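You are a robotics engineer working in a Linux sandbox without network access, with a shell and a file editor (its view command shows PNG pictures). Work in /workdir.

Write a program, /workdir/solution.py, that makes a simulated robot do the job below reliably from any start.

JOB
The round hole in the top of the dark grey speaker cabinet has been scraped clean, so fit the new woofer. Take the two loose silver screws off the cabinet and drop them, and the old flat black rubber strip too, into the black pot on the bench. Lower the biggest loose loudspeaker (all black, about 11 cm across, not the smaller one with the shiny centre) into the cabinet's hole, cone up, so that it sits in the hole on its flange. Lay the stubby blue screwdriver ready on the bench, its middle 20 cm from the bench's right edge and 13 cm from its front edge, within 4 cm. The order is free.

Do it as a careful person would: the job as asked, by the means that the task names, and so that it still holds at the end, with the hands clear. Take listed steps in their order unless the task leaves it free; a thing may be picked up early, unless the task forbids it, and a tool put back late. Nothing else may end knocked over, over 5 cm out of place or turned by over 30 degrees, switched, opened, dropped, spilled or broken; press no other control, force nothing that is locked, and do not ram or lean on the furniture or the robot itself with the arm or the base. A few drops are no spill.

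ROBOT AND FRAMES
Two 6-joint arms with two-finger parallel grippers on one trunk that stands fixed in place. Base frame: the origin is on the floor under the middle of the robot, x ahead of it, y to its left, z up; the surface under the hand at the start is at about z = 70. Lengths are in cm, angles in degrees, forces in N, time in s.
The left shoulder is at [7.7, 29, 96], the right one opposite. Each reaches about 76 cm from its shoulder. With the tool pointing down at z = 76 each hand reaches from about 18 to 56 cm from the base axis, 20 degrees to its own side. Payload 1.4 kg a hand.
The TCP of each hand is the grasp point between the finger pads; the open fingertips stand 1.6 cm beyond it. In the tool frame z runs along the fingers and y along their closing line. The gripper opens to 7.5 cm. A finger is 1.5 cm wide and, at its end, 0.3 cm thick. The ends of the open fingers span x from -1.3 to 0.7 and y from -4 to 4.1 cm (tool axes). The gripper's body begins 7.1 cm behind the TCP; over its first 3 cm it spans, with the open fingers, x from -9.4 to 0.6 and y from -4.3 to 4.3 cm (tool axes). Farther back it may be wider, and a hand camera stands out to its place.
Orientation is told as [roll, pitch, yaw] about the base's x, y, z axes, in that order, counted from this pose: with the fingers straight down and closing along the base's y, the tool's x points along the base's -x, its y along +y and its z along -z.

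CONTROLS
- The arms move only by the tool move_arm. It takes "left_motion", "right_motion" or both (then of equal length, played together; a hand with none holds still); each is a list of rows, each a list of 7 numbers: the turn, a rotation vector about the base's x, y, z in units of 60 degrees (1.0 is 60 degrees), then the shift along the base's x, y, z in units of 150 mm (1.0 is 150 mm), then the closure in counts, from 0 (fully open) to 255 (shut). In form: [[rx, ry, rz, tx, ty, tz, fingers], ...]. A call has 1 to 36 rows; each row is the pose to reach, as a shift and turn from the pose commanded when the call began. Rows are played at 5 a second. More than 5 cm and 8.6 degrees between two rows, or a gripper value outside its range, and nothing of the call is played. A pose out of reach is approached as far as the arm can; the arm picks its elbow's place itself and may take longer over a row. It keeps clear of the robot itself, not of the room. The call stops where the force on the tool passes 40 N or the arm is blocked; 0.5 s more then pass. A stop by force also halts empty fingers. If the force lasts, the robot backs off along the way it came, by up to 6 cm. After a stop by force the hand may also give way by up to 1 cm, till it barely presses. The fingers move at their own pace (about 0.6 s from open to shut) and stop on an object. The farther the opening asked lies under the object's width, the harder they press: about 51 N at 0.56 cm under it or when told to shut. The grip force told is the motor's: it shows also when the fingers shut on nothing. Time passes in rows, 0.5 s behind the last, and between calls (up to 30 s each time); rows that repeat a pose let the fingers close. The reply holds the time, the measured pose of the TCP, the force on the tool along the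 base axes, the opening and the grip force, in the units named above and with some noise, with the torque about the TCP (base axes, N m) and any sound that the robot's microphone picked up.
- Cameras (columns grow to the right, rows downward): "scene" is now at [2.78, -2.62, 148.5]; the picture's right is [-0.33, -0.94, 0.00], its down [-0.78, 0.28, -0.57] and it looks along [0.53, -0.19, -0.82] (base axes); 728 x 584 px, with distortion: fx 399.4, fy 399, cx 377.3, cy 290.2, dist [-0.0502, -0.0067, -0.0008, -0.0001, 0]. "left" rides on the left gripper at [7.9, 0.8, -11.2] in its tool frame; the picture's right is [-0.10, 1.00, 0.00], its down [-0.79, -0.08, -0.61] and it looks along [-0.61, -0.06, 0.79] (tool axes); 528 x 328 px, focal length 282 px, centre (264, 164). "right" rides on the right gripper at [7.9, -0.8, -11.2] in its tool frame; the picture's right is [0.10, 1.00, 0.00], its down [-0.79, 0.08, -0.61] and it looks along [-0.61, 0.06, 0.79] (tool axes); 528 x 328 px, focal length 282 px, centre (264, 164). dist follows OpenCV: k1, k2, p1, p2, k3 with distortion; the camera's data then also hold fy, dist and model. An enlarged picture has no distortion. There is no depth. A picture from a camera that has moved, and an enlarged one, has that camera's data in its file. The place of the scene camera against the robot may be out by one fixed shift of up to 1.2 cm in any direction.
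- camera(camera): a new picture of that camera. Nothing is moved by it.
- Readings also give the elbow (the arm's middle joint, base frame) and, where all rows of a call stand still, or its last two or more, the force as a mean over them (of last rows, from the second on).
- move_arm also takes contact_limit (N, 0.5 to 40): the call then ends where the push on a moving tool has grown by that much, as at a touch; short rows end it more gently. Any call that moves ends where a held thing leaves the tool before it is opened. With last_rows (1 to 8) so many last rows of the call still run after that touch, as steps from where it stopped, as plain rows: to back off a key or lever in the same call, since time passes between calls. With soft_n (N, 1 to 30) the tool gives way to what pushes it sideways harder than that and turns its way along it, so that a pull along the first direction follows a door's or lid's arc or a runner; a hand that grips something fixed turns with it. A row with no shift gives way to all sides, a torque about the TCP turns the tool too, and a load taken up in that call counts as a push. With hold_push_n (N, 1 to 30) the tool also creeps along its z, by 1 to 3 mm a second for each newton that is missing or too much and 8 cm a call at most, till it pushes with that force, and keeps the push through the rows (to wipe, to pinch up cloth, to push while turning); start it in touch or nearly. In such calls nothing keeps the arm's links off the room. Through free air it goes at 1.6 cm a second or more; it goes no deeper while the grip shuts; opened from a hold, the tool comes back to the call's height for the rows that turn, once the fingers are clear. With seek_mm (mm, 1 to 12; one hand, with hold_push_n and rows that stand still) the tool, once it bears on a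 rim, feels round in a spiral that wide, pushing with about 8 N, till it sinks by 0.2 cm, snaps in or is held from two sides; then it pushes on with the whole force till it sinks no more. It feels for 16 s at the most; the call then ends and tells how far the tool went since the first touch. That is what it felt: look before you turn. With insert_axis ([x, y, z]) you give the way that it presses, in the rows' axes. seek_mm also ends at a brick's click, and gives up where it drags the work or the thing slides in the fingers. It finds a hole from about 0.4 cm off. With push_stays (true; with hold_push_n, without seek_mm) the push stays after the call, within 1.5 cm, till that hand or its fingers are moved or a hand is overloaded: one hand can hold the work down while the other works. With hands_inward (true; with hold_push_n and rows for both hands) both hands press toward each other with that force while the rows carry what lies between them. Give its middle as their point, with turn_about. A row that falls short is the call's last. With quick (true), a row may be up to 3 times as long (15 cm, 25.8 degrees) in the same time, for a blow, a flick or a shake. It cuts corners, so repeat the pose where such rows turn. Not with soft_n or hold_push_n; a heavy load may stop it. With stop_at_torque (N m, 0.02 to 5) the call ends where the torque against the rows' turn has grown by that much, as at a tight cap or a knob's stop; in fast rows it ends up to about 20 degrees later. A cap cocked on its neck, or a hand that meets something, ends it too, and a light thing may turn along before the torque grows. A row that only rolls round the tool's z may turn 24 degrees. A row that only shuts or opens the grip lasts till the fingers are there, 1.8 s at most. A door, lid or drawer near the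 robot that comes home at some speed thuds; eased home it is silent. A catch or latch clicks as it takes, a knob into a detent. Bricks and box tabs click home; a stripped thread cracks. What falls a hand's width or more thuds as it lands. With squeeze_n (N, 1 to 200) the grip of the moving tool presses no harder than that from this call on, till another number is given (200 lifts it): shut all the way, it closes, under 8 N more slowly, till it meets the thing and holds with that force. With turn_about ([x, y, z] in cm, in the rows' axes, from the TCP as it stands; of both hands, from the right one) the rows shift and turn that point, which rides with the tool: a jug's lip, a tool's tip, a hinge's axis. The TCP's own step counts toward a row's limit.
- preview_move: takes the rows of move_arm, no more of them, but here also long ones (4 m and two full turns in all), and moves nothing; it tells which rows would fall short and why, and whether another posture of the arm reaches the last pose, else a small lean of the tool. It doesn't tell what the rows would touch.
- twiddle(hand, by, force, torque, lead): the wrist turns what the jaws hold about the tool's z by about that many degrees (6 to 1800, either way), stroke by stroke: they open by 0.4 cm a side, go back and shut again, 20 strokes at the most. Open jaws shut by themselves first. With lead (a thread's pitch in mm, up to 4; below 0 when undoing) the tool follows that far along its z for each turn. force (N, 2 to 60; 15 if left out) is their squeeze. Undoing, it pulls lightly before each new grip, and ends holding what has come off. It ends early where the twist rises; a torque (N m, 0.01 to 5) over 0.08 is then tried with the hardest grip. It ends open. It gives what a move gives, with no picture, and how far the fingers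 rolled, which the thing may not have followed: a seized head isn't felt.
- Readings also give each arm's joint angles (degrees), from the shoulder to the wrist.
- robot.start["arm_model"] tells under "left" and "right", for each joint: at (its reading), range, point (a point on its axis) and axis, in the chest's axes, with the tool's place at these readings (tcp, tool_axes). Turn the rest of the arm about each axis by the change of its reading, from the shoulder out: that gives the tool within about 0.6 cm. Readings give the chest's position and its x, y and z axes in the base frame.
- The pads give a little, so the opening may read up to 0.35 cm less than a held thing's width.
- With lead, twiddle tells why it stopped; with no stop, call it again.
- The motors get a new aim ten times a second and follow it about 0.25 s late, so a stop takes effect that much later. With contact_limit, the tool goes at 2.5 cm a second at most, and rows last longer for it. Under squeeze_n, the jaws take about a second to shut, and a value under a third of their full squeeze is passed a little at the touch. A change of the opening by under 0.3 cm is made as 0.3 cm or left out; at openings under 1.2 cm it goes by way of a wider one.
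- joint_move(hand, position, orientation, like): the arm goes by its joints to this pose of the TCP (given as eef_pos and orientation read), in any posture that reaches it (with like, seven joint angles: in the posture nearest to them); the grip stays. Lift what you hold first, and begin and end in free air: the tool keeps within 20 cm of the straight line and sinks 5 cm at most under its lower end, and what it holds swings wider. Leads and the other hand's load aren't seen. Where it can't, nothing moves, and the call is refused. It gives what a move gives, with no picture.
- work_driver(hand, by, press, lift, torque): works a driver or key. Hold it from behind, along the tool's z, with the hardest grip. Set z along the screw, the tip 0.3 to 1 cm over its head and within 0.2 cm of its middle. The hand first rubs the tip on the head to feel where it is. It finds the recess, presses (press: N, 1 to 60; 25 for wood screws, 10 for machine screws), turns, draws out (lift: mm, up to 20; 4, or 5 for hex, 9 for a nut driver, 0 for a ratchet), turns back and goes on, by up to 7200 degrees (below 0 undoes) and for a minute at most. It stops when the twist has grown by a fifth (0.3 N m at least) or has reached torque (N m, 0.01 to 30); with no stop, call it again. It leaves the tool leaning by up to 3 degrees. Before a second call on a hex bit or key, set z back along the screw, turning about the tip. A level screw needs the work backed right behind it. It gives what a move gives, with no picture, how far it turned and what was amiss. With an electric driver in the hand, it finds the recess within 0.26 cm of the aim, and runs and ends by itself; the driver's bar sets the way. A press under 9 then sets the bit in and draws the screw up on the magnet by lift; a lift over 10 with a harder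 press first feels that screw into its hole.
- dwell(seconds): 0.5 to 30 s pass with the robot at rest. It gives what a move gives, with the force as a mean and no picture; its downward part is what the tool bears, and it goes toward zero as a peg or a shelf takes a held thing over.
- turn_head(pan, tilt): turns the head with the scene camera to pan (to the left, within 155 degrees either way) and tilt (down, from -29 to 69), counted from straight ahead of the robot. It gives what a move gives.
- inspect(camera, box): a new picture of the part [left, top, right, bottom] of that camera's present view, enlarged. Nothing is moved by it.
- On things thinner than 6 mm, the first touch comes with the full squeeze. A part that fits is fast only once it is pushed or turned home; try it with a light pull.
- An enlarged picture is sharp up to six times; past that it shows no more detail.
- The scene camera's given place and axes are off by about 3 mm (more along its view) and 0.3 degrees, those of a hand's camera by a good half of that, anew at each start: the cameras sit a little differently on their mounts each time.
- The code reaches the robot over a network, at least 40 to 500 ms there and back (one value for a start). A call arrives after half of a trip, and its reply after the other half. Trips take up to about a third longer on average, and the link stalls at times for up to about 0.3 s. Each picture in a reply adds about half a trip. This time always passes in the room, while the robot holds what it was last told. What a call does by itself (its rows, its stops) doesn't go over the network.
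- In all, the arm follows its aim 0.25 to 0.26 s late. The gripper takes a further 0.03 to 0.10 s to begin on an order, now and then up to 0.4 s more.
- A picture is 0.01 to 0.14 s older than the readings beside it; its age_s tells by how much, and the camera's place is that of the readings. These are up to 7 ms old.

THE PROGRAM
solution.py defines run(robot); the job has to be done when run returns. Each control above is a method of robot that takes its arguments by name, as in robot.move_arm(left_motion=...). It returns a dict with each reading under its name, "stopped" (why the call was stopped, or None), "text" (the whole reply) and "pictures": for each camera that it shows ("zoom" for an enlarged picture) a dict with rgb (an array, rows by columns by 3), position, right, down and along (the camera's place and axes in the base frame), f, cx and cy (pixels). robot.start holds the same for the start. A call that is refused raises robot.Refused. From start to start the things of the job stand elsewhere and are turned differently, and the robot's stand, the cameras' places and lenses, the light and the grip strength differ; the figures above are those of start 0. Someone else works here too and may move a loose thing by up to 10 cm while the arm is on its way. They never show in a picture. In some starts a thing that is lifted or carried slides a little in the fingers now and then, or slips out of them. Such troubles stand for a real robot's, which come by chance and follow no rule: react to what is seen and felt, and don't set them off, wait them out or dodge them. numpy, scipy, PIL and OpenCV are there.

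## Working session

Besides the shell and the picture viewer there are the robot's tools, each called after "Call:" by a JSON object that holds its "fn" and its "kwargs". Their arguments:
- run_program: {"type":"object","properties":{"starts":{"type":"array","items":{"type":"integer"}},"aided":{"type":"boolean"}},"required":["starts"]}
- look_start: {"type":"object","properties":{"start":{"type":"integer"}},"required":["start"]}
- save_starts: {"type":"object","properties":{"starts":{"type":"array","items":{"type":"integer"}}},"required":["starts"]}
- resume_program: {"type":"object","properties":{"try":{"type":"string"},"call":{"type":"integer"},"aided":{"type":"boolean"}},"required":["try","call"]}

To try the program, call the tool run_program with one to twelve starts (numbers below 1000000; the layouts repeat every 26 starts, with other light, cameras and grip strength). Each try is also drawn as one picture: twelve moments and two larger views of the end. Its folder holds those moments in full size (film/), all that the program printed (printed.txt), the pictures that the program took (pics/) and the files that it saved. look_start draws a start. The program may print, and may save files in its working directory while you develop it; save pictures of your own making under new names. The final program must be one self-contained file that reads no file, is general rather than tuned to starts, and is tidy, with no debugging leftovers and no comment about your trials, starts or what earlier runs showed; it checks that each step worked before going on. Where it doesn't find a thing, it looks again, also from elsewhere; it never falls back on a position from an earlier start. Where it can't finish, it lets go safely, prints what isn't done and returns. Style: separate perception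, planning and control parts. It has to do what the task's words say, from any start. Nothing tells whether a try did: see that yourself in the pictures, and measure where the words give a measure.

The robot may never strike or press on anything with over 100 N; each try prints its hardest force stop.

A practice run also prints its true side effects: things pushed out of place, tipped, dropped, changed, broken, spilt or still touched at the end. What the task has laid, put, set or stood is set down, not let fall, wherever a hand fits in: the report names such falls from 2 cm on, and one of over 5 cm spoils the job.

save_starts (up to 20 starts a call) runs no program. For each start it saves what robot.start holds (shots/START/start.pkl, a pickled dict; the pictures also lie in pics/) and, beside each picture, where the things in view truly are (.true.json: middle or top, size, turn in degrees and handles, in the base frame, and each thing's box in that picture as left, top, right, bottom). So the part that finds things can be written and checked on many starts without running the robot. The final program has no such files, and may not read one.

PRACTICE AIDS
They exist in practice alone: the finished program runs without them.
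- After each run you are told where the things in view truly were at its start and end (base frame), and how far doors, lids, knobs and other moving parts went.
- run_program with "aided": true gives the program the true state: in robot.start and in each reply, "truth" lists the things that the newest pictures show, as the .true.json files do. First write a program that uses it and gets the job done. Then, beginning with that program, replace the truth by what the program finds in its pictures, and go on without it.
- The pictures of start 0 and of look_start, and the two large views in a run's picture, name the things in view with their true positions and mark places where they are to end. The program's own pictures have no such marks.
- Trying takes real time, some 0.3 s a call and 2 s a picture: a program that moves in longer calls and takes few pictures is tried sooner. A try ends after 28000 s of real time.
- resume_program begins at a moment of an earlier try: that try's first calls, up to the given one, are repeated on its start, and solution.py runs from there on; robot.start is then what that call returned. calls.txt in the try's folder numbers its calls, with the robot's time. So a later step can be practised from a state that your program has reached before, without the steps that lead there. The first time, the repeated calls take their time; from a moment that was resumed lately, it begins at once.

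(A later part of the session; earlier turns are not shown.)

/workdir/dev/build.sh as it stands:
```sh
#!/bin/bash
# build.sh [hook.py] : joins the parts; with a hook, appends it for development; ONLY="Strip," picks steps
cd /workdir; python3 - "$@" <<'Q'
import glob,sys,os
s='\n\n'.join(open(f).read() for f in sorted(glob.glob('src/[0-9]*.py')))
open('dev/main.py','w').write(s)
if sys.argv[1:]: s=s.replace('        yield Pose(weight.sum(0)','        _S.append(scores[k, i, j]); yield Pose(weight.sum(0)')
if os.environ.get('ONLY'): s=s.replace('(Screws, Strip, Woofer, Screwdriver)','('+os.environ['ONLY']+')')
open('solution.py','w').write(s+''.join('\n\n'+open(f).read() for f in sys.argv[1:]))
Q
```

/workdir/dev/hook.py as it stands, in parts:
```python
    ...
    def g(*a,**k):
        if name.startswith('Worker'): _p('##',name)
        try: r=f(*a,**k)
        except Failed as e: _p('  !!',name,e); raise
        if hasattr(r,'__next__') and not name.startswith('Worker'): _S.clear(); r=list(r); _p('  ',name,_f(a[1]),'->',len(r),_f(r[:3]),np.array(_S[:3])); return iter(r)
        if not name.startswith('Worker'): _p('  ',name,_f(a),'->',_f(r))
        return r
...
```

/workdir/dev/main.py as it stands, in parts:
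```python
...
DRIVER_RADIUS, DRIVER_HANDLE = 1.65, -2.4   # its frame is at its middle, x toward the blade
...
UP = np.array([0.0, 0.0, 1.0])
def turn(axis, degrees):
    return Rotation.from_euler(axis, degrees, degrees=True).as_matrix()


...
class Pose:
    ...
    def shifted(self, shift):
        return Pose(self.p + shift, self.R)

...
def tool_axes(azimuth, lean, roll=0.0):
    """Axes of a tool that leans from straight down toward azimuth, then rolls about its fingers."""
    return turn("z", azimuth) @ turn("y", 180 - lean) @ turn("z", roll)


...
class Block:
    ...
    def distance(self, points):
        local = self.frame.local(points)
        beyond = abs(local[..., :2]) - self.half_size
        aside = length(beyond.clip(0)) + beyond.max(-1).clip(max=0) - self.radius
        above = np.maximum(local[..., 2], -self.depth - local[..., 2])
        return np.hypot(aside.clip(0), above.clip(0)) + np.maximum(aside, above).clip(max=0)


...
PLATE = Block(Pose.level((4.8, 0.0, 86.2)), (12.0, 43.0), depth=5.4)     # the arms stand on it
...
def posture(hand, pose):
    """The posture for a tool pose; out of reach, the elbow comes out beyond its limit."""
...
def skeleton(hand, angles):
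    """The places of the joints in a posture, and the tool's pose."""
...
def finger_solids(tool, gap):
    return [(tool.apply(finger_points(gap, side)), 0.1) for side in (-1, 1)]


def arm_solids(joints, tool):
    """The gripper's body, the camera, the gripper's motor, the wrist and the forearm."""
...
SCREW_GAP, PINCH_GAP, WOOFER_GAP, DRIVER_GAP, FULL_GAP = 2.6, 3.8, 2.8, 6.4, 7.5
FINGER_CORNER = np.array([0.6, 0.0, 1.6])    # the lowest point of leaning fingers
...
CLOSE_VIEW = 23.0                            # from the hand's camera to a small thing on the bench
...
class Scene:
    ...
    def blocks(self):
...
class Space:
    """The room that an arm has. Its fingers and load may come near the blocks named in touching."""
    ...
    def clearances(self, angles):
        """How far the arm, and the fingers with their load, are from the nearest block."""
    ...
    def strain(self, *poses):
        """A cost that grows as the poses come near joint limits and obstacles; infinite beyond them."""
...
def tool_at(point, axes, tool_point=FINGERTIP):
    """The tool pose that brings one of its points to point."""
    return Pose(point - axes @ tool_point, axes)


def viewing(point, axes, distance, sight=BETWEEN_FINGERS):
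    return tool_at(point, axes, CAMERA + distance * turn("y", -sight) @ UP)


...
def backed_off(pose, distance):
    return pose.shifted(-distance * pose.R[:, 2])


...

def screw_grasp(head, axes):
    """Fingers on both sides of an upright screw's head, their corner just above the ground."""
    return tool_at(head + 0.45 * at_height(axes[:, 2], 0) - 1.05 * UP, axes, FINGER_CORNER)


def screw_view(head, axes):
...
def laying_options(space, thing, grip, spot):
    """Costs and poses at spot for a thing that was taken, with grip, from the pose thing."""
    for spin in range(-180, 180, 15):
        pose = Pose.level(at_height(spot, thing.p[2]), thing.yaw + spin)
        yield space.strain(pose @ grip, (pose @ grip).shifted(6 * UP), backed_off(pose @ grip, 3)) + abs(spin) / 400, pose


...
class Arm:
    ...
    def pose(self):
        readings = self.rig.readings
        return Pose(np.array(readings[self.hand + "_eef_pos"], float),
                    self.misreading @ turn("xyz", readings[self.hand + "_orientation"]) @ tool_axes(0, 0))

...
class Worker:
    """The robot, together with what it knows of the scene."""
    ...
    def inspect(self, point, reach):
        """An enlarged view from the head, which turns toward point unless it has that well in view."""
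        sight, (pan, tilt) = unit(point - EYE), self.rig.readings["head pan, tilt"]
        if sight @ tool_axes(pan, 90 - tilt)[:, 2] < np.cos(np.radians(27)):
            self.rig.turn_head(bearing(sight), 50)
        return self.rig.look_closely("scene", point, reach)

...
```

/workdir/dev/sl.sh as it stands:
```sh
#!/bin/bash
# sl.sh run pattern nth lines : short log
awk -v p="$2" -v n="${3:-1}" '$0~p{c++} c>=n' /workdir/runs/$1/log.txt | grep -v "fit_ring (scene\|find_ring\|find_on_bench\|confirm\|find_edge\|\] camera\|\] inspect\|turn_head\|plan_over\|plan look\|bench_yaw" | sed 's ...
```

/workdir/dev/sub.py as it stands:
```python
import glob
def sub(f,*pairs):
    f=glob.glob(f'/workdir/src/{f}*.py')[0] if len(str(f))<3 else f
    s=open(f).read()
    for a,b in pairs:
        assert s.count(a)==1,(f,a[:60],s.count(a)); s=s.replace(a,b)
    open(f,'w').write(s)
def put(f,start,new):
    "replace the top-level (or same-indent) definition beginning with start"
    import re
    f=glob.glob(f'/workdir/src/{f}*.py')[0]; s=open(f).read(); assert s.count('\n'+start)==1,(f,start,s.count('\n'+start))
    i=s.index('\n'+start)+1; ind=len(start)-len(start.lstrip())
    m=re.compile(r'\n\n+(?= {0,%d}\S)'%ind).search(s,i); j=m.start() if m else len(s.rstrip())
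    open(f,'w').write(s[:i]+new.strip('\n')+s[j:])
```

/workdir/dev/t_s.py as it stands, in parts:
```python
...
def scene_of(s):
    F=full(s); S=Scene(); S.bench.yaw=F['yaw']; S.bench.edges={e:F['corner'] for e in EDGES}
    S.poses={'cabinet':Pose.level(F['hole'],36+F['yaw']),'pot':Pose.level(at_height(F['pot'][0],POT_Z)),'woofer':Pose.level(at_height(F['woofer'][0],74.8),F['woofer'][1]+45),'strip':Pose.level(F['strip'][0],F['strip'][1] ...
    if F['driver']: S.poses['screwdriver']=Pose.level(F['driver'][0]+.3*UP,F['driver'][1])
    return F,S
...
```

```bash
cd /workdir && bash dev/sl.sh 036_start132 "Screws.done" 1 90 150 | grep -v "r 2r\|l 2r" | head -75
```

```text
## Screws.done
 [1] l 19r [-15.43 22.02 2.85] -> [14.85 51.91 104.13] az69/22 F [1.6, 0.8, 1.6] gap 7.5 
 [2] r 18r [-13.94 -8.33 2.82] -> [15.02 -51.91 104.16] az-67/22 F [2.6, -2.8, 3.2] gap 7.5 
 TRUE old screw [45.5, -41.0, 87.6] -135.0 0
 fit_woofer (scene <[27.25 -21.65 74.8] y0 t0.0> 0.30) -> <[27.27 -21.71 74.71] y24 t0.1>
 screws_on_cabinet (scene <[41.72 -46.36 86.99] y-9 t0.0> SHINING_SCREW) -> (S[49.53 -41.94 88.29] S[44.97 -40.16 88.29] S<[43.2 -52.28 87.29] y-174 t
## Screws.take
 plan reach it (8.60 (right az5/14))
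 [12] r 19r [24.64 7.41 -3.02] -> [39.34 -44.6 101.16] az5/20 F [-6.1, 3.5, -2.8] gap 2.63 
 fit_ring (right <[41.72 -46.36 86.99] y-9 t0.0> 5.50) -> <[43.04 -47.42 87.25] y-9 t0.9>
 [15] r 19r [13.09 1.72 -7.92] -> [52.66 -42.92 93.6] az4/14 F [-8.6, 2.8, -2.9] gap 2.63 
 sight_screw (right [51.08 -42.99 88.61] 1.50) -> [51.02 -42.67 87.37]
 [17] r 6r [-2.33 -0.18 -1.37] -> [50.4 -42.86 91.27] az5/14 F [9.5, -1.2, 1.9] gap 2.63 
 [18] r 3r [-0.07 0.07 0.25] -> [50.35 -42.83 91.34] az5/14 F [3.1, -1.2, -1.2] gap 2.63 
 [19] r 3r [-0.04 0.03 0.2] -> [50.32 -42.82 91.63] az5/14 F [6.3, -1.8, 1.3] gap 2.63 
 [20] r 10r [0.37 0.32 -3.49] -> [50.73 -42.72 89.57] az4/15 F [0.2, -0.7, 1.3] gap 2.63 
 [21] r 3r [0.02 -0.05 -0.41] -> [50.57 -42.71 88.96] az5/14 F [-6.0, 1.6, 0.7] gap 2.63 
 [22] r 3r [0.16 -0.05 -0.11] -> [50.62 -42.71 88.93] az5/13 F [-7.0, 2.8, 1.7] gap 2.63 
 [23] r 3r [0.1 -0.05 0.25] -> [50.65 -42.79 88.96] az5/14 F [-0.4, 0.3, 2.2] gap 2.63 
 [24] r 5r [0. 0. 0.] -> [50.91 -42.82 88.71] az5/14 F [0.6, 0.3, 0.7] gap 0.0 squeeze_n
 !! Screws.take the fingers shut to 0.0 cm
## Step.let_go
 [26] r 8r [-0.03 0.01 4.71] -> [50.96 -42.76 93.63] az5/14 F [-6.4, 1.9, -1.3] gap 1.0 
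## Screws.done
 [27] r 21r [-36.14 -9.27 10.61] -> [14.96 -52.14 103.9] az-68/22 F [2.5, -2.8, 2.1] gap 1.0 
 TRUE old screw [37.2, -42.6, 73.3] -160.0 80
 fit_woofer (scene <[27.59 -22.03 74.8] y0 t0.0> 0.30) -> <[27.42 -22.06 74.87] y24 t0.0>
 screws_on_cabinet (scene <[41.9 -46.78 87.11] y-9 t0.0> SHINING_SCREW) -> (S[44.84 -40.06 88.41])
## Screws.take
 plan reach it (6.83 (right az-15/8))
 [35] r 15r [22.68 10.3 -2.68] -> [37.11 -41.77 101.17] az-14/19 F [-2.9, 0.3, -1.9] gap 2.6 
 fit_ring (right <[41.9 -46.78 87.11] y-9 t0.0> 5.50) -> <[42.66 -47.45 87.25] y-9 t2.6>
 [37] r 16r [10.05 0.08 -7.92] -> [47.31 -41.86 93.48] az-14/9 F [-7.4, 1.7, -2.6] gap 2.6 
 sight_screw (right [45.31 -41.3 88.68] 1.50) -> [45.33 -41.17 88.78]
 [39] r 5r [-1.77 0.53 -0.84] -> [45.71 -41.22 92.02] az-15/8 F [8.7, -4.1, 1.7] gap 2.6 
 [40] r 10r [-0.08 -0.05 -3.54] -> [45.76 -41.26 89.44] az-13/8 F [0.9, 0.1, 1.2] gap 2.6 
 [41] r 5r [0. 0. 0.] -> [45.77 -41.23 89.41] az-14/8 F [1.2, -0.3, 3.0] gap 0.55 squeeze_n
 [42] r 8r [-0.02 0.01 5.93] -> [45.47 -41.1 93.95] az-13/7 F [0.5, 0.1, -1.8] gap 0.55 
 [43] r 10r [-7.22 7.05 -0.09] -> [38.45 -34.16 94.55] az-12/8 F [5.0, -1.4, 1.3] gap 0.55 
## IntoPot.put
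 plan reach the pot (1.85 az18/30)
 [44] r 12r [9.92 17.49 -8.35] -> [48.34 -16.65 86.81] az17/30 F [-2.7, -2.8, 1.1] gap 0.55 
 TRUE old screw [48.8, -16.7, 85.1] -97.0 21
 fit_ring (right <[52.13 -15.44 78.5] y0 t0.0> 5.10) -> <[52.38 -15.71 78.77] y0 t4.1>
 [46] r 8r [3.56 -0.05 -3.61] -> [51.62 -16.51 82.99] az17/30 F [-4.6, -0.4, 0.6] gap 0.55 
 TRUE old screw [52.0, -16.2, 81.2] -96.0 22
 fit_ring (right <[52.48 -16.28 78.77] y0 t0.0> 5.10) -> <[52.52 -16.46 78.86] y0 t0.2>
 [48] r 8r [-0.08 -0.27 -4.99] -> [52.03 -16.71 78.4] az18/31 F [-0.2, 0.8, 1.8] gap 0.55 
 [50] r 12r [0.38 0.11 10.26] -> [51.92 -16.79 87.1] az18/30 F [-0.5, -0.1, -3.0] gap 2.05 
## Screws.done
 [51] r 29r [-37.1 -35.12 16.65] -> [15.33 -52.05 104.53] az-68/22 F [2.5, -1.3, 0.4] gap 2.05 
 TRUE old screw [51.2, -18.1, 70.6] 107.0 80
 fit_woofer (scene <[27.6 -22.02 74.8] y0 t0.0> 0.30) -> <[27.42 -22.06 74.87] y24 t0.0>
 screws_on_cabinet (scene <[41.9 -46.79 87.11] y-9 t0.0> SHINING_SCREW) -> ()
 screws_on_cabinet (scene <[41.9 -46.79 87.11] y-9 t0.0> SCREW_ON_PANEL) -> ()
 fit_woofer (scene <[27.59 -22.04 74.8] y0 t0.0> 0.30) -> <[27.43 -22.07 74.86] y24 t0.0>
 [69] r 22r [19.81 17.81 -7.44] -> [34.67 -34.13 97.24] az-51/8 F [-3.9, -0.5, -1.2] gap 7.49 
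 [70] r 22r [-8.37 29.49 -9.41] -> [26.52 -4.82 87.99] az-75/16 F [-1.4, -3.5, 0.1] gap 7.49 
 [73] r 26r [3.47 -27.64 16.44] -> [30.25 -32.19 104.17] az9/12 F [5.3, 0.7, 1.7] gap 7.49 
 [74] r 26r [-4.34 -10.71 -16.28] -> [25.73 -43.06 88.25] az92/15 F [0.1, 0.8, 1.1] gap 7.49 
 [78] r 23r [1.06 11.1 11.18] -> [26.62 -31.93 98.83] az107/5 F [-3.6, -0.1, -3.5] gap 7.49 
 [79] r 23r [-1.05 5.61 -11.01] -> [25.68 -26.19 88.28] az-91/15 F [1.2, -1.4, 1.1] gap 7.49 
 [82] r 36r [-10.67 -25.54 16.21] -> [15.09 -51.8 103.96] az-67/22 F [0.4, -0.3, -2.0] gap 7.49 
 [84] l 36r [11.11 -31.96 -15.85] -> [26.06 19.96 88.47] az91/15 F [0.4, 0.9, 1.8] gap 7.5 
 [88] l 8r [-3.65 -11.23 0.04] -> [22.43 8.9 88.38] az76/15 F [0.4, 3.2, -0.5] gap 7.5 
 [90] l 22r [9.45 24.71 8.34] -> [31.65 33.49 96.35] az46/7 F [-1.2, -1.0, -2.0] gap 7.5 
 [91] l 22r [-17.01 18.43 8.05] -> [14.7 51.84 104.32] az69/23 F [0.4, 0.3, -1.4] gap 7.5 
 [93] r 15r [7.39 19.1 -16.03] -> [22.37 -32.91 88.48] az77/15 F [-0.7, -1.1, 2.1] gap 7.49 
 [97] r 26r [4.33 6.96 0.99] -> [26.49 -25.81 89.29] az49/1 F [-2.3, -1.4, -0.7] gap 7.49 
 [98] r 26r [-4.05 10.12 -0.77] -> [22.54 -15.74 88.48] az-74/15 F [0.1, -2.3, 0.2] gap 7.49 
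 [101] r 22r [6.56 -19.44 7.5] -> [29.09 -35.02 95.73] az-50/9 F [0.3, 0.7, -1.3] gap 7.49 
 [102] r 22r [-14.16 -16.73 8.6] -> [15.12 -51.78 104.21] az-69/23 F [1.0, 0.0, -2.6] gap 7.49 
 [104] l 22r [8.49 -11.03 -9.11] -> [23.38 40.86 95.74] az56/12 F [0.8, 0.8, 1.4] gap 7.5 
 [105] l 22r [-0.67 -10.81 -7.19] -> [22.67 30.01 88.56] az75/15 F [1.5, 0.0, 1.9] gap 7.5 
 !! Screws.done can't find the screw
```

```bash
cd /workdir && cat dev/pic.py; ls runs/036_start132/; sed -n '228,236p' runs/036_start132/calls.txt | cut -c1-400; grep -n "PLATE" src/*.py | head; sed -n '/^def arm_solids/,/^$/p;/^def finger_solids/,/^$/p' src/1_geometry.py
```

```text
import sys,glob,re,os
# pic.py run call... -> picture files of these calls
d='/workdir/runs/'+sys.argv[1]
calls=[int(n) for n in re.findall(r'^   \[(\d+)\] (?:camera|inspect)',open(d+'/log.txt').read(),re.M)]
pics=sorted((f for f in glob.glob(d+'/pics/*.png') if not os.path.basename(f).startswith('000')),key=lambda f:int(os.path.basename(f).split('_')[0]))
pics=pics[-len(calls):]
print(*[pics[calls.index(int(c))] for c in sys.argv[2:]])
calls.txt
film
film.png
log.txt
pics
printed.txt
solution.py
228 676.5 s move_arm
229 678.3 s move_arm
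230 679.5 s move_arm
231 680.7 s move_arm
232 681.8 s move_arm
233 683.0 s move_arm
234 684.3 s move_arm
235 685.4 s move_arm
236 689.0 s move_arm
src/1_geometry.py:152:PLATE = Block(Pose.level((4.8, 0.0, 86.2)), (12.0, 43.0), depth=5.4)     # the arms stand on it
src/1_geometry.py:153:PLATE_POINTS = PLATE.frame.apply(list(product((-12, 0, 12), np.linspace(-43, 43, 23), (0, -PLATE.depth))))
src/3_planning.py:47:        blocks["plate"] = PLATE
src/4_control.py:146:            return View(camera, picture, arm.solids()[:3] + [(PLATE_POINTS, 0.5)], (3.0, 1.5))
src/4_control.py:148:        return View(camera, picture, solids + [(PLATE_POINTS, 1.0)], (0.3, 0.7 if enlarged else 0.01))
def finger_solids(tool, gap):
    return [(tool.apply(finger_points(gap, side)), 0.1) for side in (-1, 1)]

def arm_solids(joints, tool):
    """The gripper's body, the camera, the gripper's motor, the wrist and the forearm."""
    return [(tool.apply(GRIPPER_BODY), 0.2),
            (tool.apply([CAMERA, CAMERA - (4, 0, 1)]), 2.2),
            (tool.apply([WRIST + (0, 0, 4.5)]), 3.2),
            (np.linspace(joints[2], joints[3], 3), 4.3),
            (np.linspace(joints[1], joints[2], 6), 4.0)]
```

```bash
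cd /workdir && cat src/1_geometry.py | sed -n '1,215p'
```

```text
"""Fit a woofer into a speaker cabinet and tidy the bench.

Lengths are in cm and angles in degrees, in the robot's base frame. The head
camera finds the things; before each grasp the hand's own camera measures them
again, so that errors in the arm's readings cancel out.

Parts: geometry, perception, planning, control, skills, the job.
"""
from contextlib import suppress
from dataclasses import dataclass, field, replace
from functools import lru_cache
from itertools import islice, product, takewhile

import cv2
import numpy as np
from scipy import ndimage
from scipy.optimize import least_squares
from scipy.spatial.transform import Rotation

# Sizes of the things.
BENCH_Z = 70.0
CABINET_Z = BENCH_Z + 16.9           # the top panel; its frame is at the hole, x along the long side
CABINET_X = (-8.15, 12.9)
CABINET_HALF_WIDTH = 8.55
CABINET_FEET = [(x, y) for x in (-6.45, 11.05) for y in (-6.85, 6.85)]
FOOT_RADIUS, FOOT_HEIGHT = 1.6, 2.6
HOLE_RING = 5.5                      # radius of the pale ring round the hole
PILOT_HOLES = 4.3                    # the four of them are so far from the hole's middle along x and y
POT_Z, POT_RING = BENCH_Z + 8.5, 5.1
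WOOFER_HEIGHT = 4.8                  # its frame is on top of the flange, x through an ear
WOOFER_RADIUS, MAGNET_RADIUS, EAR_RADIUS, EYELET_RADIUS = 5.65, 3.4, 6.65, 6.05
STRIP_LENGTH = 7.9
DRIVER_RADIUS, DRIVER_HANDLE = 1.65, -2.4   # its frame is at its middle, x toward the blade
SCREW_RADIUS, SCREW_HEAD = 0.3, 1.3  # heights of the head's middle when it lies and when it stands

EDGES = {"front edge": 0, "right edge": 90}     # the bench's edges, with the way from each onto the bench


class Failed(Exception):
    """A step did not work out; it may be tried again."""


# --------------------------------------------------------------------------
# Geometry
# --------------------------------------------------------------------------

UP = np.array([0.0, 0.0, 1.0])


def turn(axis, degrees):
    return Rotation.from_euler(axis, degrees, degrees=True).as_matrix()


def heading(degrees):
    return np.array([np.cos(np.radians(degrees)), np.sin(np.radians(degrees)), 0.0])


def bearing(vector):
    return float(np.degrees(np.arctan2(vector[1], vector[0])))


def wrap(degrees, period=360.0):
    return (degrees + period / 2) % period - period / 2


def length(vector):
    return np.linalg.norm(vector, axis=-1)


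def unit(vector):
    return vector / length(vector)[..., None]


def at_height(point, z):
    return np.array([point[0], point[1], z], float)


def circle(radius, count):
    return radius * np.array([heading(360 * k / count) for k in range(count)])


@dataclass(frozen=True, eq=False)
class Pose:
    """A place p and the axes R (as columns) of a frame."""
    p: np.ndarray
    R: np.ndarray

    @staticmethod
    def level(point, yaw=0.0):
        return Pose(np.array(point, float), turn("z", yaw))

    @property
    def yaw(self):
        return bearing(self.R[:, 0])

    @property
    def tilt(self):
        return float(np.degrees(np.arccos(np.clip(self.R[2, 2], -1, 1))))

    def apply(self, points):
        return np.asarray(points, float) @ self.R.T + self.p

    def local(self, points):
        return (np.asarray(points, float) - self.p) @ self.R

    def __matmul__(self, other):
        return Pose(self.apply(other.p), self.R @ other.R)

    def inverse(self):
        return Pose(-self.p @ self.R, self.R.T)

    def shifted(self, shift):
        return Pose(self.p + shift, self.R)

    def moved(self, step):
        """This pose after a step: a rotation vector in degrees, then a shift."""
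        return Pose(self.p + step[3:], Rotation.from_rotvec(step[:3], degrees=True).as_matrix() @ self.R)

    def step_to(self, other):
        return np.r_[Rotation.from_matrix(other.R @ self.R.T).as_rotvec(degrees=True), other.p - self.p]


def tool_axes(azimuth, lean, roll=0.0):
    """Axes of a tool that leans from straight down toward azimuth, then rolls about its fingers."""
    return turn("z", azimuth) @ turn("y", 180 - lean) @ turn("z", roll)


@dataclass(frozen=True, eq=False)
class Block:
    """An upright box whose top is centred on frame, widened all round by radius."""
    frame: Pose
    half_size: tuple = (0.0, 0.0)
    radius: float = 0.0
    depth: float = 200.0

    def distance(self, points):
        local = self.frame.local(points)
        beyond = abs(local[..., :2]) - self.half_size
        aside = length(beyond.clip(0)) + beyond.max(-1).clip(max=0) - self.radius
        above = np.maximum(local[..., 2], -self.depth - local[..., 2])
        return np.hypot(aside.clip(0), above.clip(0)) + np.maximum(aside, above).clip(max=0)


# --------------------------------------------------------------------------
# The robot's shape and kinematics. A solid is a pair (points, radius): their
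# hull, thickened by the radius. A posture is the six joint angles: swing,
# shoulder, elbow, wrist pitch, wrist yaw, roll.
# --------------------------------------------------------------------------

SIDE = {"left": 1, "right": -1}
EYE = np.array([3.0, 0.0, 148.0])
PLATE = Block(Pose.level((4.8, 0.0, 86.2)), (12.0, 43.0), depth=5.4)     # the arms stand on it
PLATE_POINTS = PLATE.frame.apply(list(product((-12, 0, 12), np.linspace(-43, 43, 23), (0, -PLATE.depth))))
# The elbow could go straighter, but the arm then no longer follows its orders.
JOINT_LIMITS = np.array([(-148, 148), (-88, 118), (30, 175), (-88, 88), (-88, 88), (-118, 118)], float)
SHOULDER_OFFSET, UPPER_ARM, FOREARM, FOREARM_CRANK, WRIST_LINK = 2.0, 26.4, 25.22, 13.76, 7.4
WRIST = np.array([-4.4, 0.0, -16.63])      # these three in the tool frame
CAMERA = np.array([7.9, 0.0, -11.2])
FINGERTIP = np.array([0.0, 0.0, 1.6])
GRIPPER_BODY = np.array(list(product(np.linspace(-9.4, 0.6, 5), (-4.5, 0, 4.5), (-7.1, -10.0))))


def shoulder(hand):
    return np.array([6.0, 30.0 * SIDE[hand], 96.0])


def posture(hand, pose):
    """The posture for a tool pose; out of reach, the elbow comes out beyond its limit."""
    wrist = pose.apply(WRIST) - shoulder(hand)
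    swing = bearing(wrist)
    pitch, yaw, roll = Rotation.from_matrix(turn("z", -swing) @ pose.R @ turn("y", -90)).as_euler("YZX")
    out = length(wrist[:2]) - SHOULDER_OFFSET - WRIST_LINK * np.cos(pitch)
    up = wrist[2] + WRIST_LINK * np.sin(pitch)
    bend = np.arccos(np.clip((out ** 2 + up ** 2 - UPPER_ARM ** 2 - FOREARM ** 2) / (2 * UPPER_ARM * FOREARM), -1, 1))
    lift = np.arctan2(out, up) - np.arctan2(FOREARM * np.sin(bend), UPPER_ARM + FOREARM * np.cos(bend))
    return (np.degrees([0, lift, bend, pitch - lift - bend, yaw, roll])
            + (swing, 0, FOREARM_CRANK, 90 - FOREARM_CRANK, 0, 0))


def joint_margin(angles):
    return min((angles - JOINT_LIMITS[:, 0]).min(), (JOINT_LIMITS[:, 1] - angles).min())


def skeleton(hand, angles):
    """The places of the joints in a posture, and the tool's pose."""
    swing, lift, elbow, pitch, yaw, roll = angles
    slopes = np.radians([90, lift, lift + elbow - FOREARM_CRANK, lift + elbow + pitch])[:, None]
    links = np.c_[[SHOULDER_OFFSET, UPPER_ARM, FOREARM, WRIST_LINK]]
    joints = shoulder(hand) + np.cumsum(links * (np.sin(slopes) * heading(swing) + np.cos(slopes) * UP), 0)
    axes = (turn("z", swing) @ turn("YZX", (lift + elbow + pitch - 90, yaw, roll)) @ turn("y", 90))
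    return joints, Pose(joints[-1] - axes @ WRIST, axes)


@lru_cache
def finger_points(gap, side):
    """Points on the edges of one wedge-shaped finger, in the tool frame."""
    points = []
    for z in (1.6, 0.8, 0.0, -0.8, -2.0, -3.4, -4.8, -6.2):
        thickness = np.interp(-z, (-1.6, 0.8, 6.2), (0.3, 0.7, 2.6))
        for x, y in product(np.linspace(0.6, z - 2.0, 3), (0, thickness)):
            points.append((x, side * (gap / 2 + y), z))
    return np.array(points)


def finger_solids(tool, gap):
    return [(tool.apply(finger_points(gap, side)), 0.1) for side in (-1, 1)]


def arm_solids(joints, tool):
    """The gripper's body, the camera, the gripper's motor, the wrist and the forearm."""
    return [(tool.apply(GRIPPER_BODY), 0.2),
            (tool.apply([CAMERA, CAMERA - (4, 0, 1)]), 2.2),
            (tool.apply([WRIST + (0, 0, 4.5)]), 3.2),
            (np.linspace(joints[2], joints[3], 3), 4.3),
            (np.linspace(joints[1], joints[2], 6), 4.0)]
```

```bash
cd /workdir && cat > dev/x5.py <<'E'
def run(robot):
    w=Worker(robot); arm=w.rig.arms['right']; arm.asked_gap=6.4
    print(arm.pose.p, posture('right',arm.pose), robot.start['right_joint angles'])
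    sp=Space('right',w.scene.blocks(),6.4,('bench',))
    print('clear',sp.clearances(posture('right',arm.pose)))
    r=robot.preview_move(right_motion=[[0,0,0,-0.05*k/3,0.0,-0.15*k,37] for k in (1,2,3,4)]); print({k:v for k,v in r.items() if k not in('pictures','truth')})
    r=robot.move_arm(right_motion=[[0,0,0,-2.23/15*k/4,2.31/15*k/4,-5/15*k/4,37] for k in (1,2,3,4)]); print(r['text'][:900]); w.rig.readings.update(r)
    print('clear',sp.clearances(posture('right',arm.pose)))
    j,t=skeleton('right',posture('right',arm.pose))
    for pts,rad in arm_solids(j,t)+finger_solids(t,6.4): print((PLATE.distance(pts)-rad).min(), pts[np.argmin(PLATE.distance(pts))])
E
bash dev/build.sh dev/x5.py; python3 dev/pic.py 036_start132 14 16 38; cat dev/mont.py
```

```text
/workdir/runs/036_start132/pics/017_zoom.png /workdir/runs/036_start132/pics/020_zoom.png /workdir/runs/036_start132/pics/047_zoom.png
import sys,cv2,numpy as np
# mont.py out cols width gamma files...
out,cols,w,g=sys.argv[1],int(sys.argv[2]),int(sys.argv[3]),float(sys.argv[4])
ims=[]
for f in sys.argv[5:]:
    i=cv2.imread(f); i=cv2.resize(i,(w,int(i.shape[0]*w/i.shape[1])),interpolation=cv2.INTER_AREA if w<i.shape[1] else cv2.INTER_CUBIC)
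    i=(255*(i/255.)**g).astype(np.uint8)
    cv2.putText(i,f.replace('runs/','').replace('pics/','')[-34:],(4,14),0,.45,(0,255,255),1); ims.append(i)
while len(ims)%cols: ims.append(np.zeros((2,w,3),np.uint8))
rows=[]
for k in range(0,len(ims),cols):
    r=ims[k:k+cols]; h=max(i.shape[0] for i in r)
    rows.append(np.hstack([np.pad(i,((0,h-i.shape[0]),(0,0),(0,0))) for i in r]))
cv2.imwrite(out,np.vstack(rows))
```

Call:
{"fn": "resume_program", "kwargs": {"try": "036_start132", "call": 228}}

```text
start 132: the program ran to its end; ended at 678 s after 2 calls; force stops 0; side effects: none; picture: runs/037_start132/film.png
truly, at the start (base frame, cm): black rubber strip middle [31.9, -1.7, 70.1], turned 88.0 degrees; black pot top [52.3, -16.0, 70.4], turned 13.0 degrees; old screw middle [50.1, -42.8, 87.6], turned -135.0 degrees; old screw middle [45.5, -41.0, 87.6], turned -135.0 degrees; new four-inch woofer middle [27.7, -22.8, 72.4], turned 159.0 degrees; round woofer hole top [42.5, -47.7, 82.3], turned -99.0 degrees; stubby screwdriver middle [19.1, -38.5, 71.6], turned -93.0 degrees; repair bench top top [68.1, -11.8, 70.0], turned -135.0 degrees; subwoofer cabinet middle [44.8, -48.1, 80.8], turned -99.0 degrees; pink repair ticket middle [39.0, -37.3, 70.1], its own corners [[42.4, -35.6, 70.0], [36.4, -34.6, 70.0], [35.7, -39.1, 70.0], [41.6, -40.0, 70.0]], 100% lying open; black flat screwdriver middle [39.4, -64.3, 72.9], turned -128.0 degrees; red speaker wire middle [54.0, -39.2, 72.3]; black speaker wire middle [54.3, -38.9, 72.4]
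truly, at the end (base frame, cm): black rubber strip middle [52.8, -16.4, 70.5], turned 17.0 degrees; black pot top [52.3, -16.0, 70.4], turned 13.0 degrees; stubby screwdriver middle [19.1, -38.5, 71.6], turned -93.0 degrees; repair bench top top [68.1, -11.8, 70.0], turned -135.0 degrees; pink repair ticket middle [39.0, -37.3, 70.1], its own corners [[42.4, -35.6, 70.0], [36.4, -34.6, 70.0], [35.7, -39.1, 70.0], [41.6, -40.0, 70.0]], 100% lying open; subwoofer cabinet middle [44.9, -48.0, 80.8], turned -99.0 degrees; black speaker wire middle [54.3, -38.9, 72.4]; low black pot middle [52.3, -16.0, 74.3], turned 13.0 degrees; right bench drawer middle [42.8, -10.2, 59.7], slid to 0.0 (shut 0.0, open 28.0); soldering iron cord middle [27.4, -59.5, 46.3]; terminal tag middle [62.3, -24.5, 75.1], turned -85.0 degrees
truly, parts that move: radio volume knob turns from 0 (shut) to 270 (open) degrees: 0 at the start, 0 to 0 on the way, 0 at the end; right bench drawer slides from 0 (shut) to 280 (open) mm: 0 at the start, 0 to 0 on the way, 0 at the end; radio tuning knob turns from 0 (shut) to 270 (open) degrees: 0 at the start, 0 to 0 on the way, 0 at the end; left bench drawer slides from 0 (shut) to 280 (open) mm: 0 at the start, 0 to 0 on the way, 0 at the end; radio tone knob turns from 0 (shut) to 270 (open) degrees: 0 at the start, 0 to 0 on the way, 0 at the end
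[ 22.3  -35.62  80.78] [ 16.18677956  23.81638758 138.38549451  46.99310166 -21.56757287
 -69.30879829] [16.2, 23.8, 0.0, 138.3, 47.0, 111.6, -69.3]
clear [2.44065322 1.15193524]
{'stopped': None, 'text': 'every row is in reach', 'every row is in reach': ''}
time_s: 678.1
left_eef_pos: [14.76, 52.11, 103.95]
left_orientation: [-0.1, -22.0, 68.0]
left_ft_force: [0.3, -0.2, -1.8]
left_torque: [0.06, 0.02, 0.01]
left_finger_gap: 7.46
left_grasp_force: 0.0
left_joint angles: [-68.5, -16.5, 0.0, 105.2, 69.3, 89.8, -0.4]
left_elbow: [4.01, 24.9, 121.3]
right_eef_pos: [21.3, -34.54, 78.35]
right_orientation: [23.2, 28.6, 97.7]
right_ft_force: [1.8, -1.6, 2.8]
right_torque: [-0.02, 0.06, 0.04]
right_finger_gap: 6.36
right_grasp_force: 0.1
right_joint angles: [20.1, 29.4, 0.0, 139.9, 41.4, 110.2, -66.0]
right_elbow: [20.0, -24.89, 119.0]
right hand out of reach, approached as far as the arm can: row 3 (row 3: the arm would meet the robot's body; short by 1.3 cm and 0.0 degrees)
right joints allow a turn about the tool's z of: [200.0, 0.0]
chest position: [-0.01, 0.01, 96.0]
chest axes: [[1.0, 0.0, 0.0], [0.0, 1.0, 0.0], [0.0, 0.0, 1.0]]
head pan, til
clear [1.33490341 0.06082544]
1.3349034069151593 [ 18.33490341 -22.60414679  81.13632562]
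7.595812842053342 [ 25.80233293 -31.96992155  90.06211744]
4.802740255092956 [ 24.80274026 -24.78258648  86.03248606]
5.806374415935564 [ 26.29421226 -22.58299484  89.66391937]
12.330121458955837 [ 29.84231275 -21.28625667  96.0270517 ]
8.1423767109406 [ 24.36614852 -35.26595979  77.53041739]
0.06082544099000628 [ 16.96082544 -24.00530229  81.43410576]
```

```bash
cd /workdir && cat dev/t_all.py dev/truth.py; grep -n "plan reach it" runs/036_start132/log.txt runs/032_start106/log.txt; python3 dev/mont.py /tmp/m.png 3 520 0.7 $(python3 dev/pic.py 036_start132 14 16 38)
```

```text
import os,sys; os.environ['OMP_NUM_THREADS']='1'; sys.path.insert(0,'/workdir/dev')
from t_s import *
from multiprocessing import Pool
def f(s):
    if not full(s)['pot']: return ''
    F,sc=scene_of(s); b=lambda o:min(o,key=lambda x:x[0],default=(np.inf,'-'))
    S=[Screw(None,at_height(p,88.2),True) for p in F['screws']]
    r=[b(screw_options(sc,S[1],S[:1])),b(pinching_options(sc,Pose.level(*F['strip']),(-2,0,2))),b(woofer_options(sc,sc.poses['woofer']))]
    del sc.poses['woofer']; r.append(b(screwdriver_options(sc,sc.poses['screwdriver'],F['goal'])))
    w=r[2][1]
    return f'{s}:'+' '.join(f'{w[0][0]}{c:.0f}' for c,w in r)+(f' W{180-w[1].tilt:.0f}/{w[2]}' if len(w)>1 else '')
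if __name__=='__main__': print(' | '.join(Pool().map(f,range(26))))
import json,glob,pickle
def truth(s):
    T={}
    for f in glob.glob(f'/workdir/shots/{s}/pics/*.true.json'):
        for t in json.load(open(f))['things']:
            T.setdefault(t['name'],t)
    return T
if __name__=='__main__':
    names={}
    for s in range(26):
        for n,t in truth(s).items(): names.setdefault(n,[]).append((s,t))
    for n,l in names.items():
        print('==',n,len(l))
        for s,t in l:
            print('  ',s,t.get('centre',t.get('top')),t.get('size'),t.get('yaw'),t.get('tilt'),t.get('foot_top_z'),t.get('handles',''))
import numpy as np
def full(s):
    "true places of layout s%26"
    T=truth(s%26); yaw=-45. if s%26==2 else 0.
    c,n=np.cos(np.radians(yaw)),np.sin(np.radians(yaw)); R=np.array([[c,-n,0],[n,c,0],[0,0,1]])
    if 'repair bench top' in T: o=np.array(T['repair bench top']['top'])-R@[56.5,34.8,70]
    elif 'iron socket switch' in T: o=np.array(T['iron socket switch']['centre'])-R@[22.2,-10,61.1]
    else: o=np.array(T['round woofer hole']['top'])-R@[63.8,-8.7,82.3]
    f=lambda p:R@p+o
    g=lambda n:(np.array(T[n]['centre']),T[n]['yaw']) if n in T else None
    return dict(yaw=yaw,hole=f([63.8,-8.7,86.9]),cab=f([65.7,-7.3,86.9]),screws=[f([61.2,-1.8,87.6]),f([65.7,.2,87.6])],corner=f([21,-27.2,70]),goal=f([34,-7.2,70]),
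      woofer=g('new four-inch woofer'),strip=g('black rubber strip'),driver=g('stubby screwdriver'),pot=g('low black pot'),f=f)
def which(start):
    best=None
    for s in range(26):
        S=pickle.load(open(f'/workdir/shots/{s}/start.pkl','rb'))
        d=sum(np.abs(np.array(S[k])-start[k]).sum() for k in ('left_eef_pos','right_eef_pos'))
        if 'truth' in start: d=np.abs(np.array([t for t in start['truth'] if 'strip' in t['name']][0]['centre'])-full(s)['strip'][0]).sum()
        if best is None or d<best[0]: best=(d,s)
    return best[1]
runs/036_start132/log.txt:31:   plan reach it (8.60 (right az5/14))
runs/036_start132/log.txt:78:   plan reach it (6.83 (right az-15/8))
runs/036_start132/log.txt:270:   plan reach it (6.27 (right <[0.28 0.   1.58] y180 t170.0>))
runs/036_start132/log.txt:330:   plan reach it (39.16 (left <[0.08 6.4  0.  ] y150 t100.0> -30 -90 [0.4 0.  1. ]))
runs/036_start132/log.txt:374:   plan reach it (8.67 (right <[-6.35  0.06  0.18] y110 t115.0> 20 90 [0. 0. 1.]))
runs/036_start132/log.txt:533:   plan reach it (10.38 (right <[-2.49  0.26  0.71] y11 t144.5>))
runs/036_start132/log.txt:679:   plan reach it (10.22 (right <[-2.49  0.26  0.71] y11 t144.5>))
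runs/036_start132/log.txt:822:   plan reach it (10.85 (right <[-2.49  0.26  0.71] y11 t144.5>))
runs/036_start132/log.txt:965:   plan reach it (10.80 (right <[-2.49  0.26  0.71] y11 t144.5>))
runs/032_start106/log.txt:32:   plan reach it (8.05 (right az-5/14))
runs/032_start106/log.txt:89:   plan reach it (6.76 (right az-15/5))
runs/032_start106/log.txt:163:   plan reach it (6.24 (right <[0.28 0.   1.58] y180 t170.0>))
runs/032_start106/log.txt:228:   plan reach it (42.94 (left <[0.08 6.4  0.  ] y150 t100.0> -30 -90 [0.4 0.  1. ]))
runs/032_start106/log.txt:273:   plan reach it (12.11 (right <[-0.3   6.19  0.33] y180 t130.0> 0 -90 [0. 0. 1.]))
runs/032_start106/log.txt:396:   plan reach it (7.14 (right <[-2.29  0.26  0.71] y5 t155.2>))
runs/032_start106/log.txt:543:   plan reach it (5.60 (right <[-2.49  0.13  0.74] y6 t148.5>))
```

View /tmp/m.png

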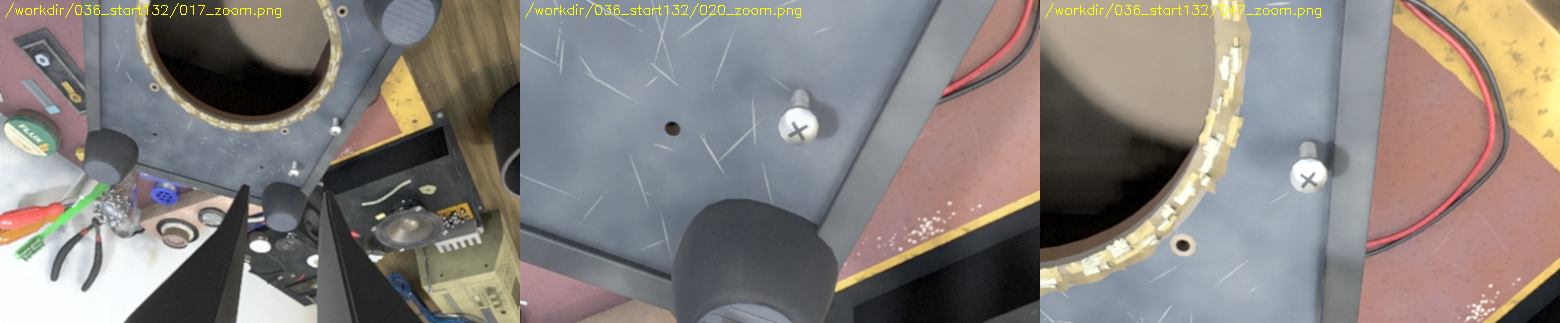

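```bash
cd /workdir && cat > dev/x5.py <<'E'
def run(robot):
    r=robot.camera(camera='right')
    print([ (t['centre'],t.get('tilt')) for t in r['truth'] if 'old screw' in t['name']], r.get('right_eef_pos'))
    r=robot.inspect(camera='right',box=[170,130,370,260])
E
bash dev/build.sh dev/x5.py
```

```text
(no output)
```

Call:
{"fn": "resume_program", "kwargs": {"try": "036_start132", "call": 23, "aided": true}}

```text
start 132: the program ran to its end; ended at 43 s after 2 calls; force stops 0; side effects: cabinet is still touched; picture: runs/038_start132/film.png
truly, at the start (base frame, cm): black rubber strip middle [31.9, -1.7, 70.1], turned 88.0 degrees; black pot top [52.3, -16.0, 70.4], turned 13.0 degrees; old screw middle [50.1, -42.8, 87.6], turned -135.0 degrees; old screw middle [45.5, -41.0, 87.6], turned -135.0 degrees; new four-inch woofer middle [27.7, -22.8, 72.4], turned 159.0 degrees; round woofer hole top [42.5, -47.7, 82.3], turned -99.0 degrees; stubby screwdriver middle [19.1, -38.5, 71.6], turned -93.0 degrees; repair bench top top [68.1, -11.8, 70.0], turned -135.0 degrees; subwoofer cabinet middle [44.8, -48.1, 80.8], turned -99.0 degrees; pink repair ticket middle [39.0, -37.3, 70.1], its own corners [[42.4, -35.6, 70.0], [36.4, -34.6, 70.0], [35.7, -39.1, 70.0], [41.6, -40.0, 70.0]], 100% lying open; black flat screwdriver middle [39.4, -64.3, 72.9], turned -128.0 degrees; red speaker wire middle [54.0, -39.2, 72.3]; black speaker wire middle [54.3, -38.9, 72.4]
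truly, at the end (base frame, cm): black rubber strip middle [31.9, -1.7, 70.1], turned 88.0 degrees; black pot top [52.3, -16.0, 70.4], turned 13.0 degrees; old screw middle [50.1, -42.8, 87.6], turned -135.0 degrees; old screw middle [45.5, -41.0, 87.6], turned -135.0 degrees; new four-inch woofer middle [27.7, -22.8, 72.4], turned 159.0 degrees; round woofer hole top [42.5, -47.7, 82.3], turned -99.0 degrees; stubby screwdriver middle [19.1, -38.5, 71.6], turned -93.0 degrees; repair bench top top [68.1, -11.8, 70.0], turned -135.0 degrees; subwoofer cabinet middle [44.8, -48.1, 80.8], turned -99.0 degrees; red speaker wire middle [54.0, -39.2, 72.3]; black speaker wire middle [54.3, -38.9, 72.4]; pink repair ticket middle [39.0, -37.3, 70.1], its own corners [[42.4, -35.6, 70.0], [36.4, -34.6, 70.0], [35.7, -39.1, 70.0], [41.6, -40.0, 70.0]], 100% lying open; short cream wire middle [64.3, -28.9, 75.1], turned -135.0 degrees; terminal tag middle [62.3, -24.5, 75.1], turned -85.0 degrees; three-inch woofer middle [66.7, -25.1, 76.7], turned -123.0 degrees; white cable middle [72.8, -41.9, 73.8]
[([50.1, -42.8, 87.6], 0), ([45.5, -41.0, 87.6], 0)] None
```

```bash
cd /workdir && ls runs/038_start132/pics/*.png runs/038_start132/film; python3 dev/mont.py /tmp/m.png 2 700 0.7 $(ls runs/038_start132/pics/*.png | tail -2)
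```

```text
runs/038_start132/pics/031_right.png
runs/038_start132/pics/032_zoom.png

runs/038_start132/film:
00_0s.png
01_9s.png
02_9s.png
03_14s.png
04_21s.png
05_21s.png
06_26s.png
07_26s.png
08_31s.png
09_38s.png
10_38s.png
11_43s.png
```

View /tmp/m.png

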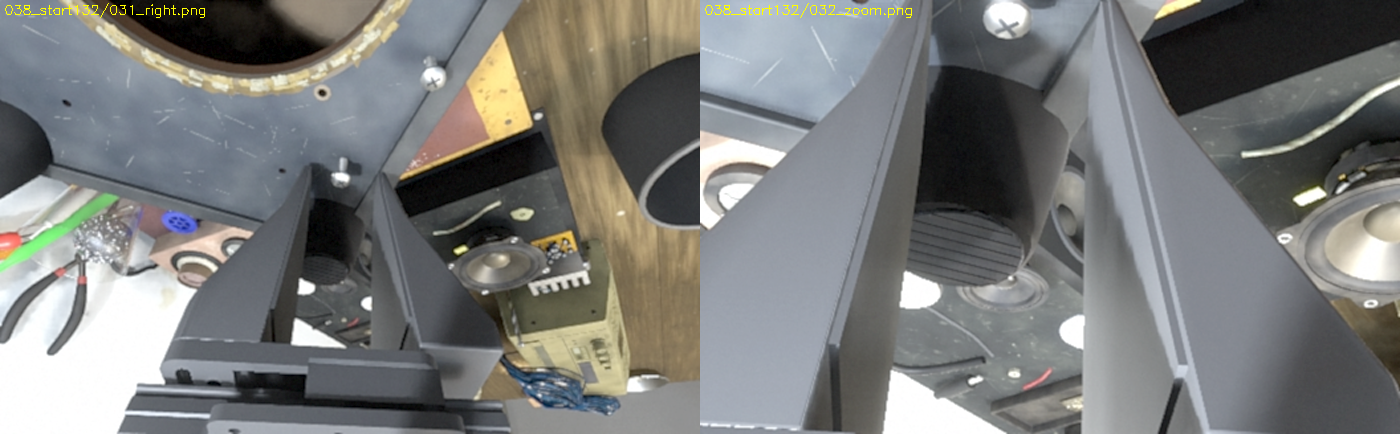

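```bash
cd /workdir && cat dev/t_s.py | head -20; python3 - <<'E'
import sys; sys.path.insert(0,'dev')
from sub import *
put(3,'def screw_grasp(','''
def screw_grasp(head, axes):
    """Fingers on both sides of an upright screw's head, their corner just above the ground."""
    return tool_at(head, axes, FINGER_CORNER - (0.7, 0, 0.8))
''')
E
bash dev/build.sh dev/hook.py
cat > /tmp/d.py <<'E'
import sys; sys.path.insert(0,'/workdir/dev')
from t_s import *
F,sc=scene_of(2); del sc.poses['woofer']
for dx in (0,-0.7):
  drv=sc.poses['screwdriver'].shifted(np.array([dx,0,0])); out=[]
  for hand,end,skew,lean,cant in product(['right'],(0,180),(-20,0,20),range(-45,46,15),range(-30,31,10)):
    grip = tool_at(np.array([DRIVER_HANDLE, 0, 0]), turn("x", cant) @ tool_axes(end+skew, lean), (-0.3, 0, 0.7)); g=drv@grip
    sp=Space(hand, sc.blocks(), DRIVER_GAP, ("bench", "screwdriver"))
    c=sp.strain(g)
    if np.isfinite(c): out.append((round(max(c,replace(sp,gap=7.5).strain(viewing(drv.p,g.R,CLOSE_VIEW))),1),round(c,1),round(sp.strain(backed_off(g,4)),1),round(sp.strain(g.shifted(4*UP)),1),round(min(c for c,_ in laying_options(sp,drv,grip,F['goal'])),1),end,skew,lean,cant))
  print(dx); [print('  ',*o) for o in sorted(out)[:14]]
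E
python3 /tmp/d.py
```

```text
import sys; sys.path.insert(0,'/workdir/dev')
from main import *
from truth import full
np.set_printoptions(precision=1,suppress=True)
def scene_of(s):
    F=full(s); S=Scene(); S.bench.yaw=F['yaw']; S.bench.edges={e:F['corner'] for e in EDGES}
    S.poses={'cabinet':Pose.level(F['hole'],36+F['yaw']),'pot':Pose.level(at_height(F['pot'][0],POT_Z)),'woofer':Pose.level(at_height(F['woofer'][0],74.8),F['woofer'][1]+45),'strip':Pose.level(F['strip'][0],F['strip'][1])}
    if F['driver']: S.poses['screwdriver']=Pose.level(F['driver'][0]+.3*UP,F['driver'][1])
    return F,S
if __name__=='__main__':
  done=set()
  for s in range(26):
    F,S=scene_of(s)
    if tuple(F['hole'].round()) in done: continue
    done.add(tuple(F['hole'].round()))
    sc=[Screw(at_height(p,88.2),86.9,True) for p in F['screws']]; out=[]
    for i in (0,1):
        c,(h,a)=min(screw_options(S,sc[i],[sc[1-i]]),key=lambda o:o[0]); g=screw_grasp(sc[i],a); q=posture(h,g)
        out.append(f'{c:.1f} {h[0]} az{bearing(a[:,2]):.0f}/{np.degrees(np.arccos(-a[2,2])):.0f} el{q[2]:.0f}/{posture(h,viewing(sc[i].head,a,16.5))[2]:.0f} {Space(h,S.blocks(),2.6,("cabinet",)).clearances(q)}')
    print(s,F['hole'][:2],*out,sep=' | ')
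0
   2.8 2.8 1.9 3.5 2.6 180 -20 -15 -30
   3.0 3.0 2.0 inf 2.7 0 0 30 -30
   3.3 3.3 1.9 6.7 1.9 180 0 0 -30
   3.3 3.3 2.0 inf 1.9 180 0 -15 -30
   3.3 3.3 2.3 8.4 1.9 0 0 15 -30
   3.3 3.3 3.0 inf inf 0 0 45 -30
   3.6 3.1 2.2 5.3 1.9 180 -20 0 -30
   3.8 3.8 3.1 inf 1.9 0 0 0 -30
   4.0 4.0 3.8 inf 2.5 180 -20 -30 -10
   4.3 4.3 2.6 inf 3.8 180 0 -30 -30
   4.5 4.5 2.3 inf 1.9 180 -20 -15 -20
   4.8 4.8 3.8 inf 1.9 180 0 15 -30
   5.2 4.0 6.4 inf 1.9 0 0 -15 -30
   5.2 5.2 1.9 inf 5.1 180 -20 -30 -20
-0.7
   3.1 3.1 1.9 inf 2.6 180 -20 -15 -30
   4.6 4.6 2.5 inf 2.7 0 0 30 -30
   5.1 5.1 4.3 inf inf 0 0 45 -30
   5.3 5.3 2.3 inf 5.1 180 -20 -30 -20
   5.5 5.5 2.3 inf 1.9 0 0 15 -30
   5.5 5.5 3.5 inf 3.8 180 0 -30 -30
   6.2 6.2 3.4 inf 1.9 180 0 15 -30
   7.0 7.0 3.2 inf 1.9 180 -20 -15 -20
   7.6 7.6 2.2 inf 1.9 180 -20 0 -30
   9.7 9.7 5.9 inf 1.9 0 20 -15 -20
   10.0 10.0 2.5 inf 1.9 180 0 -15 -30
   inf 5.0 4.9 inf inf 0 -20 30 -30
   inf 5.4 inf inf 2.5 180 -20 -30 -10
   inf 6.9 13.0 inf 3.9 0 0 -30 -30
```

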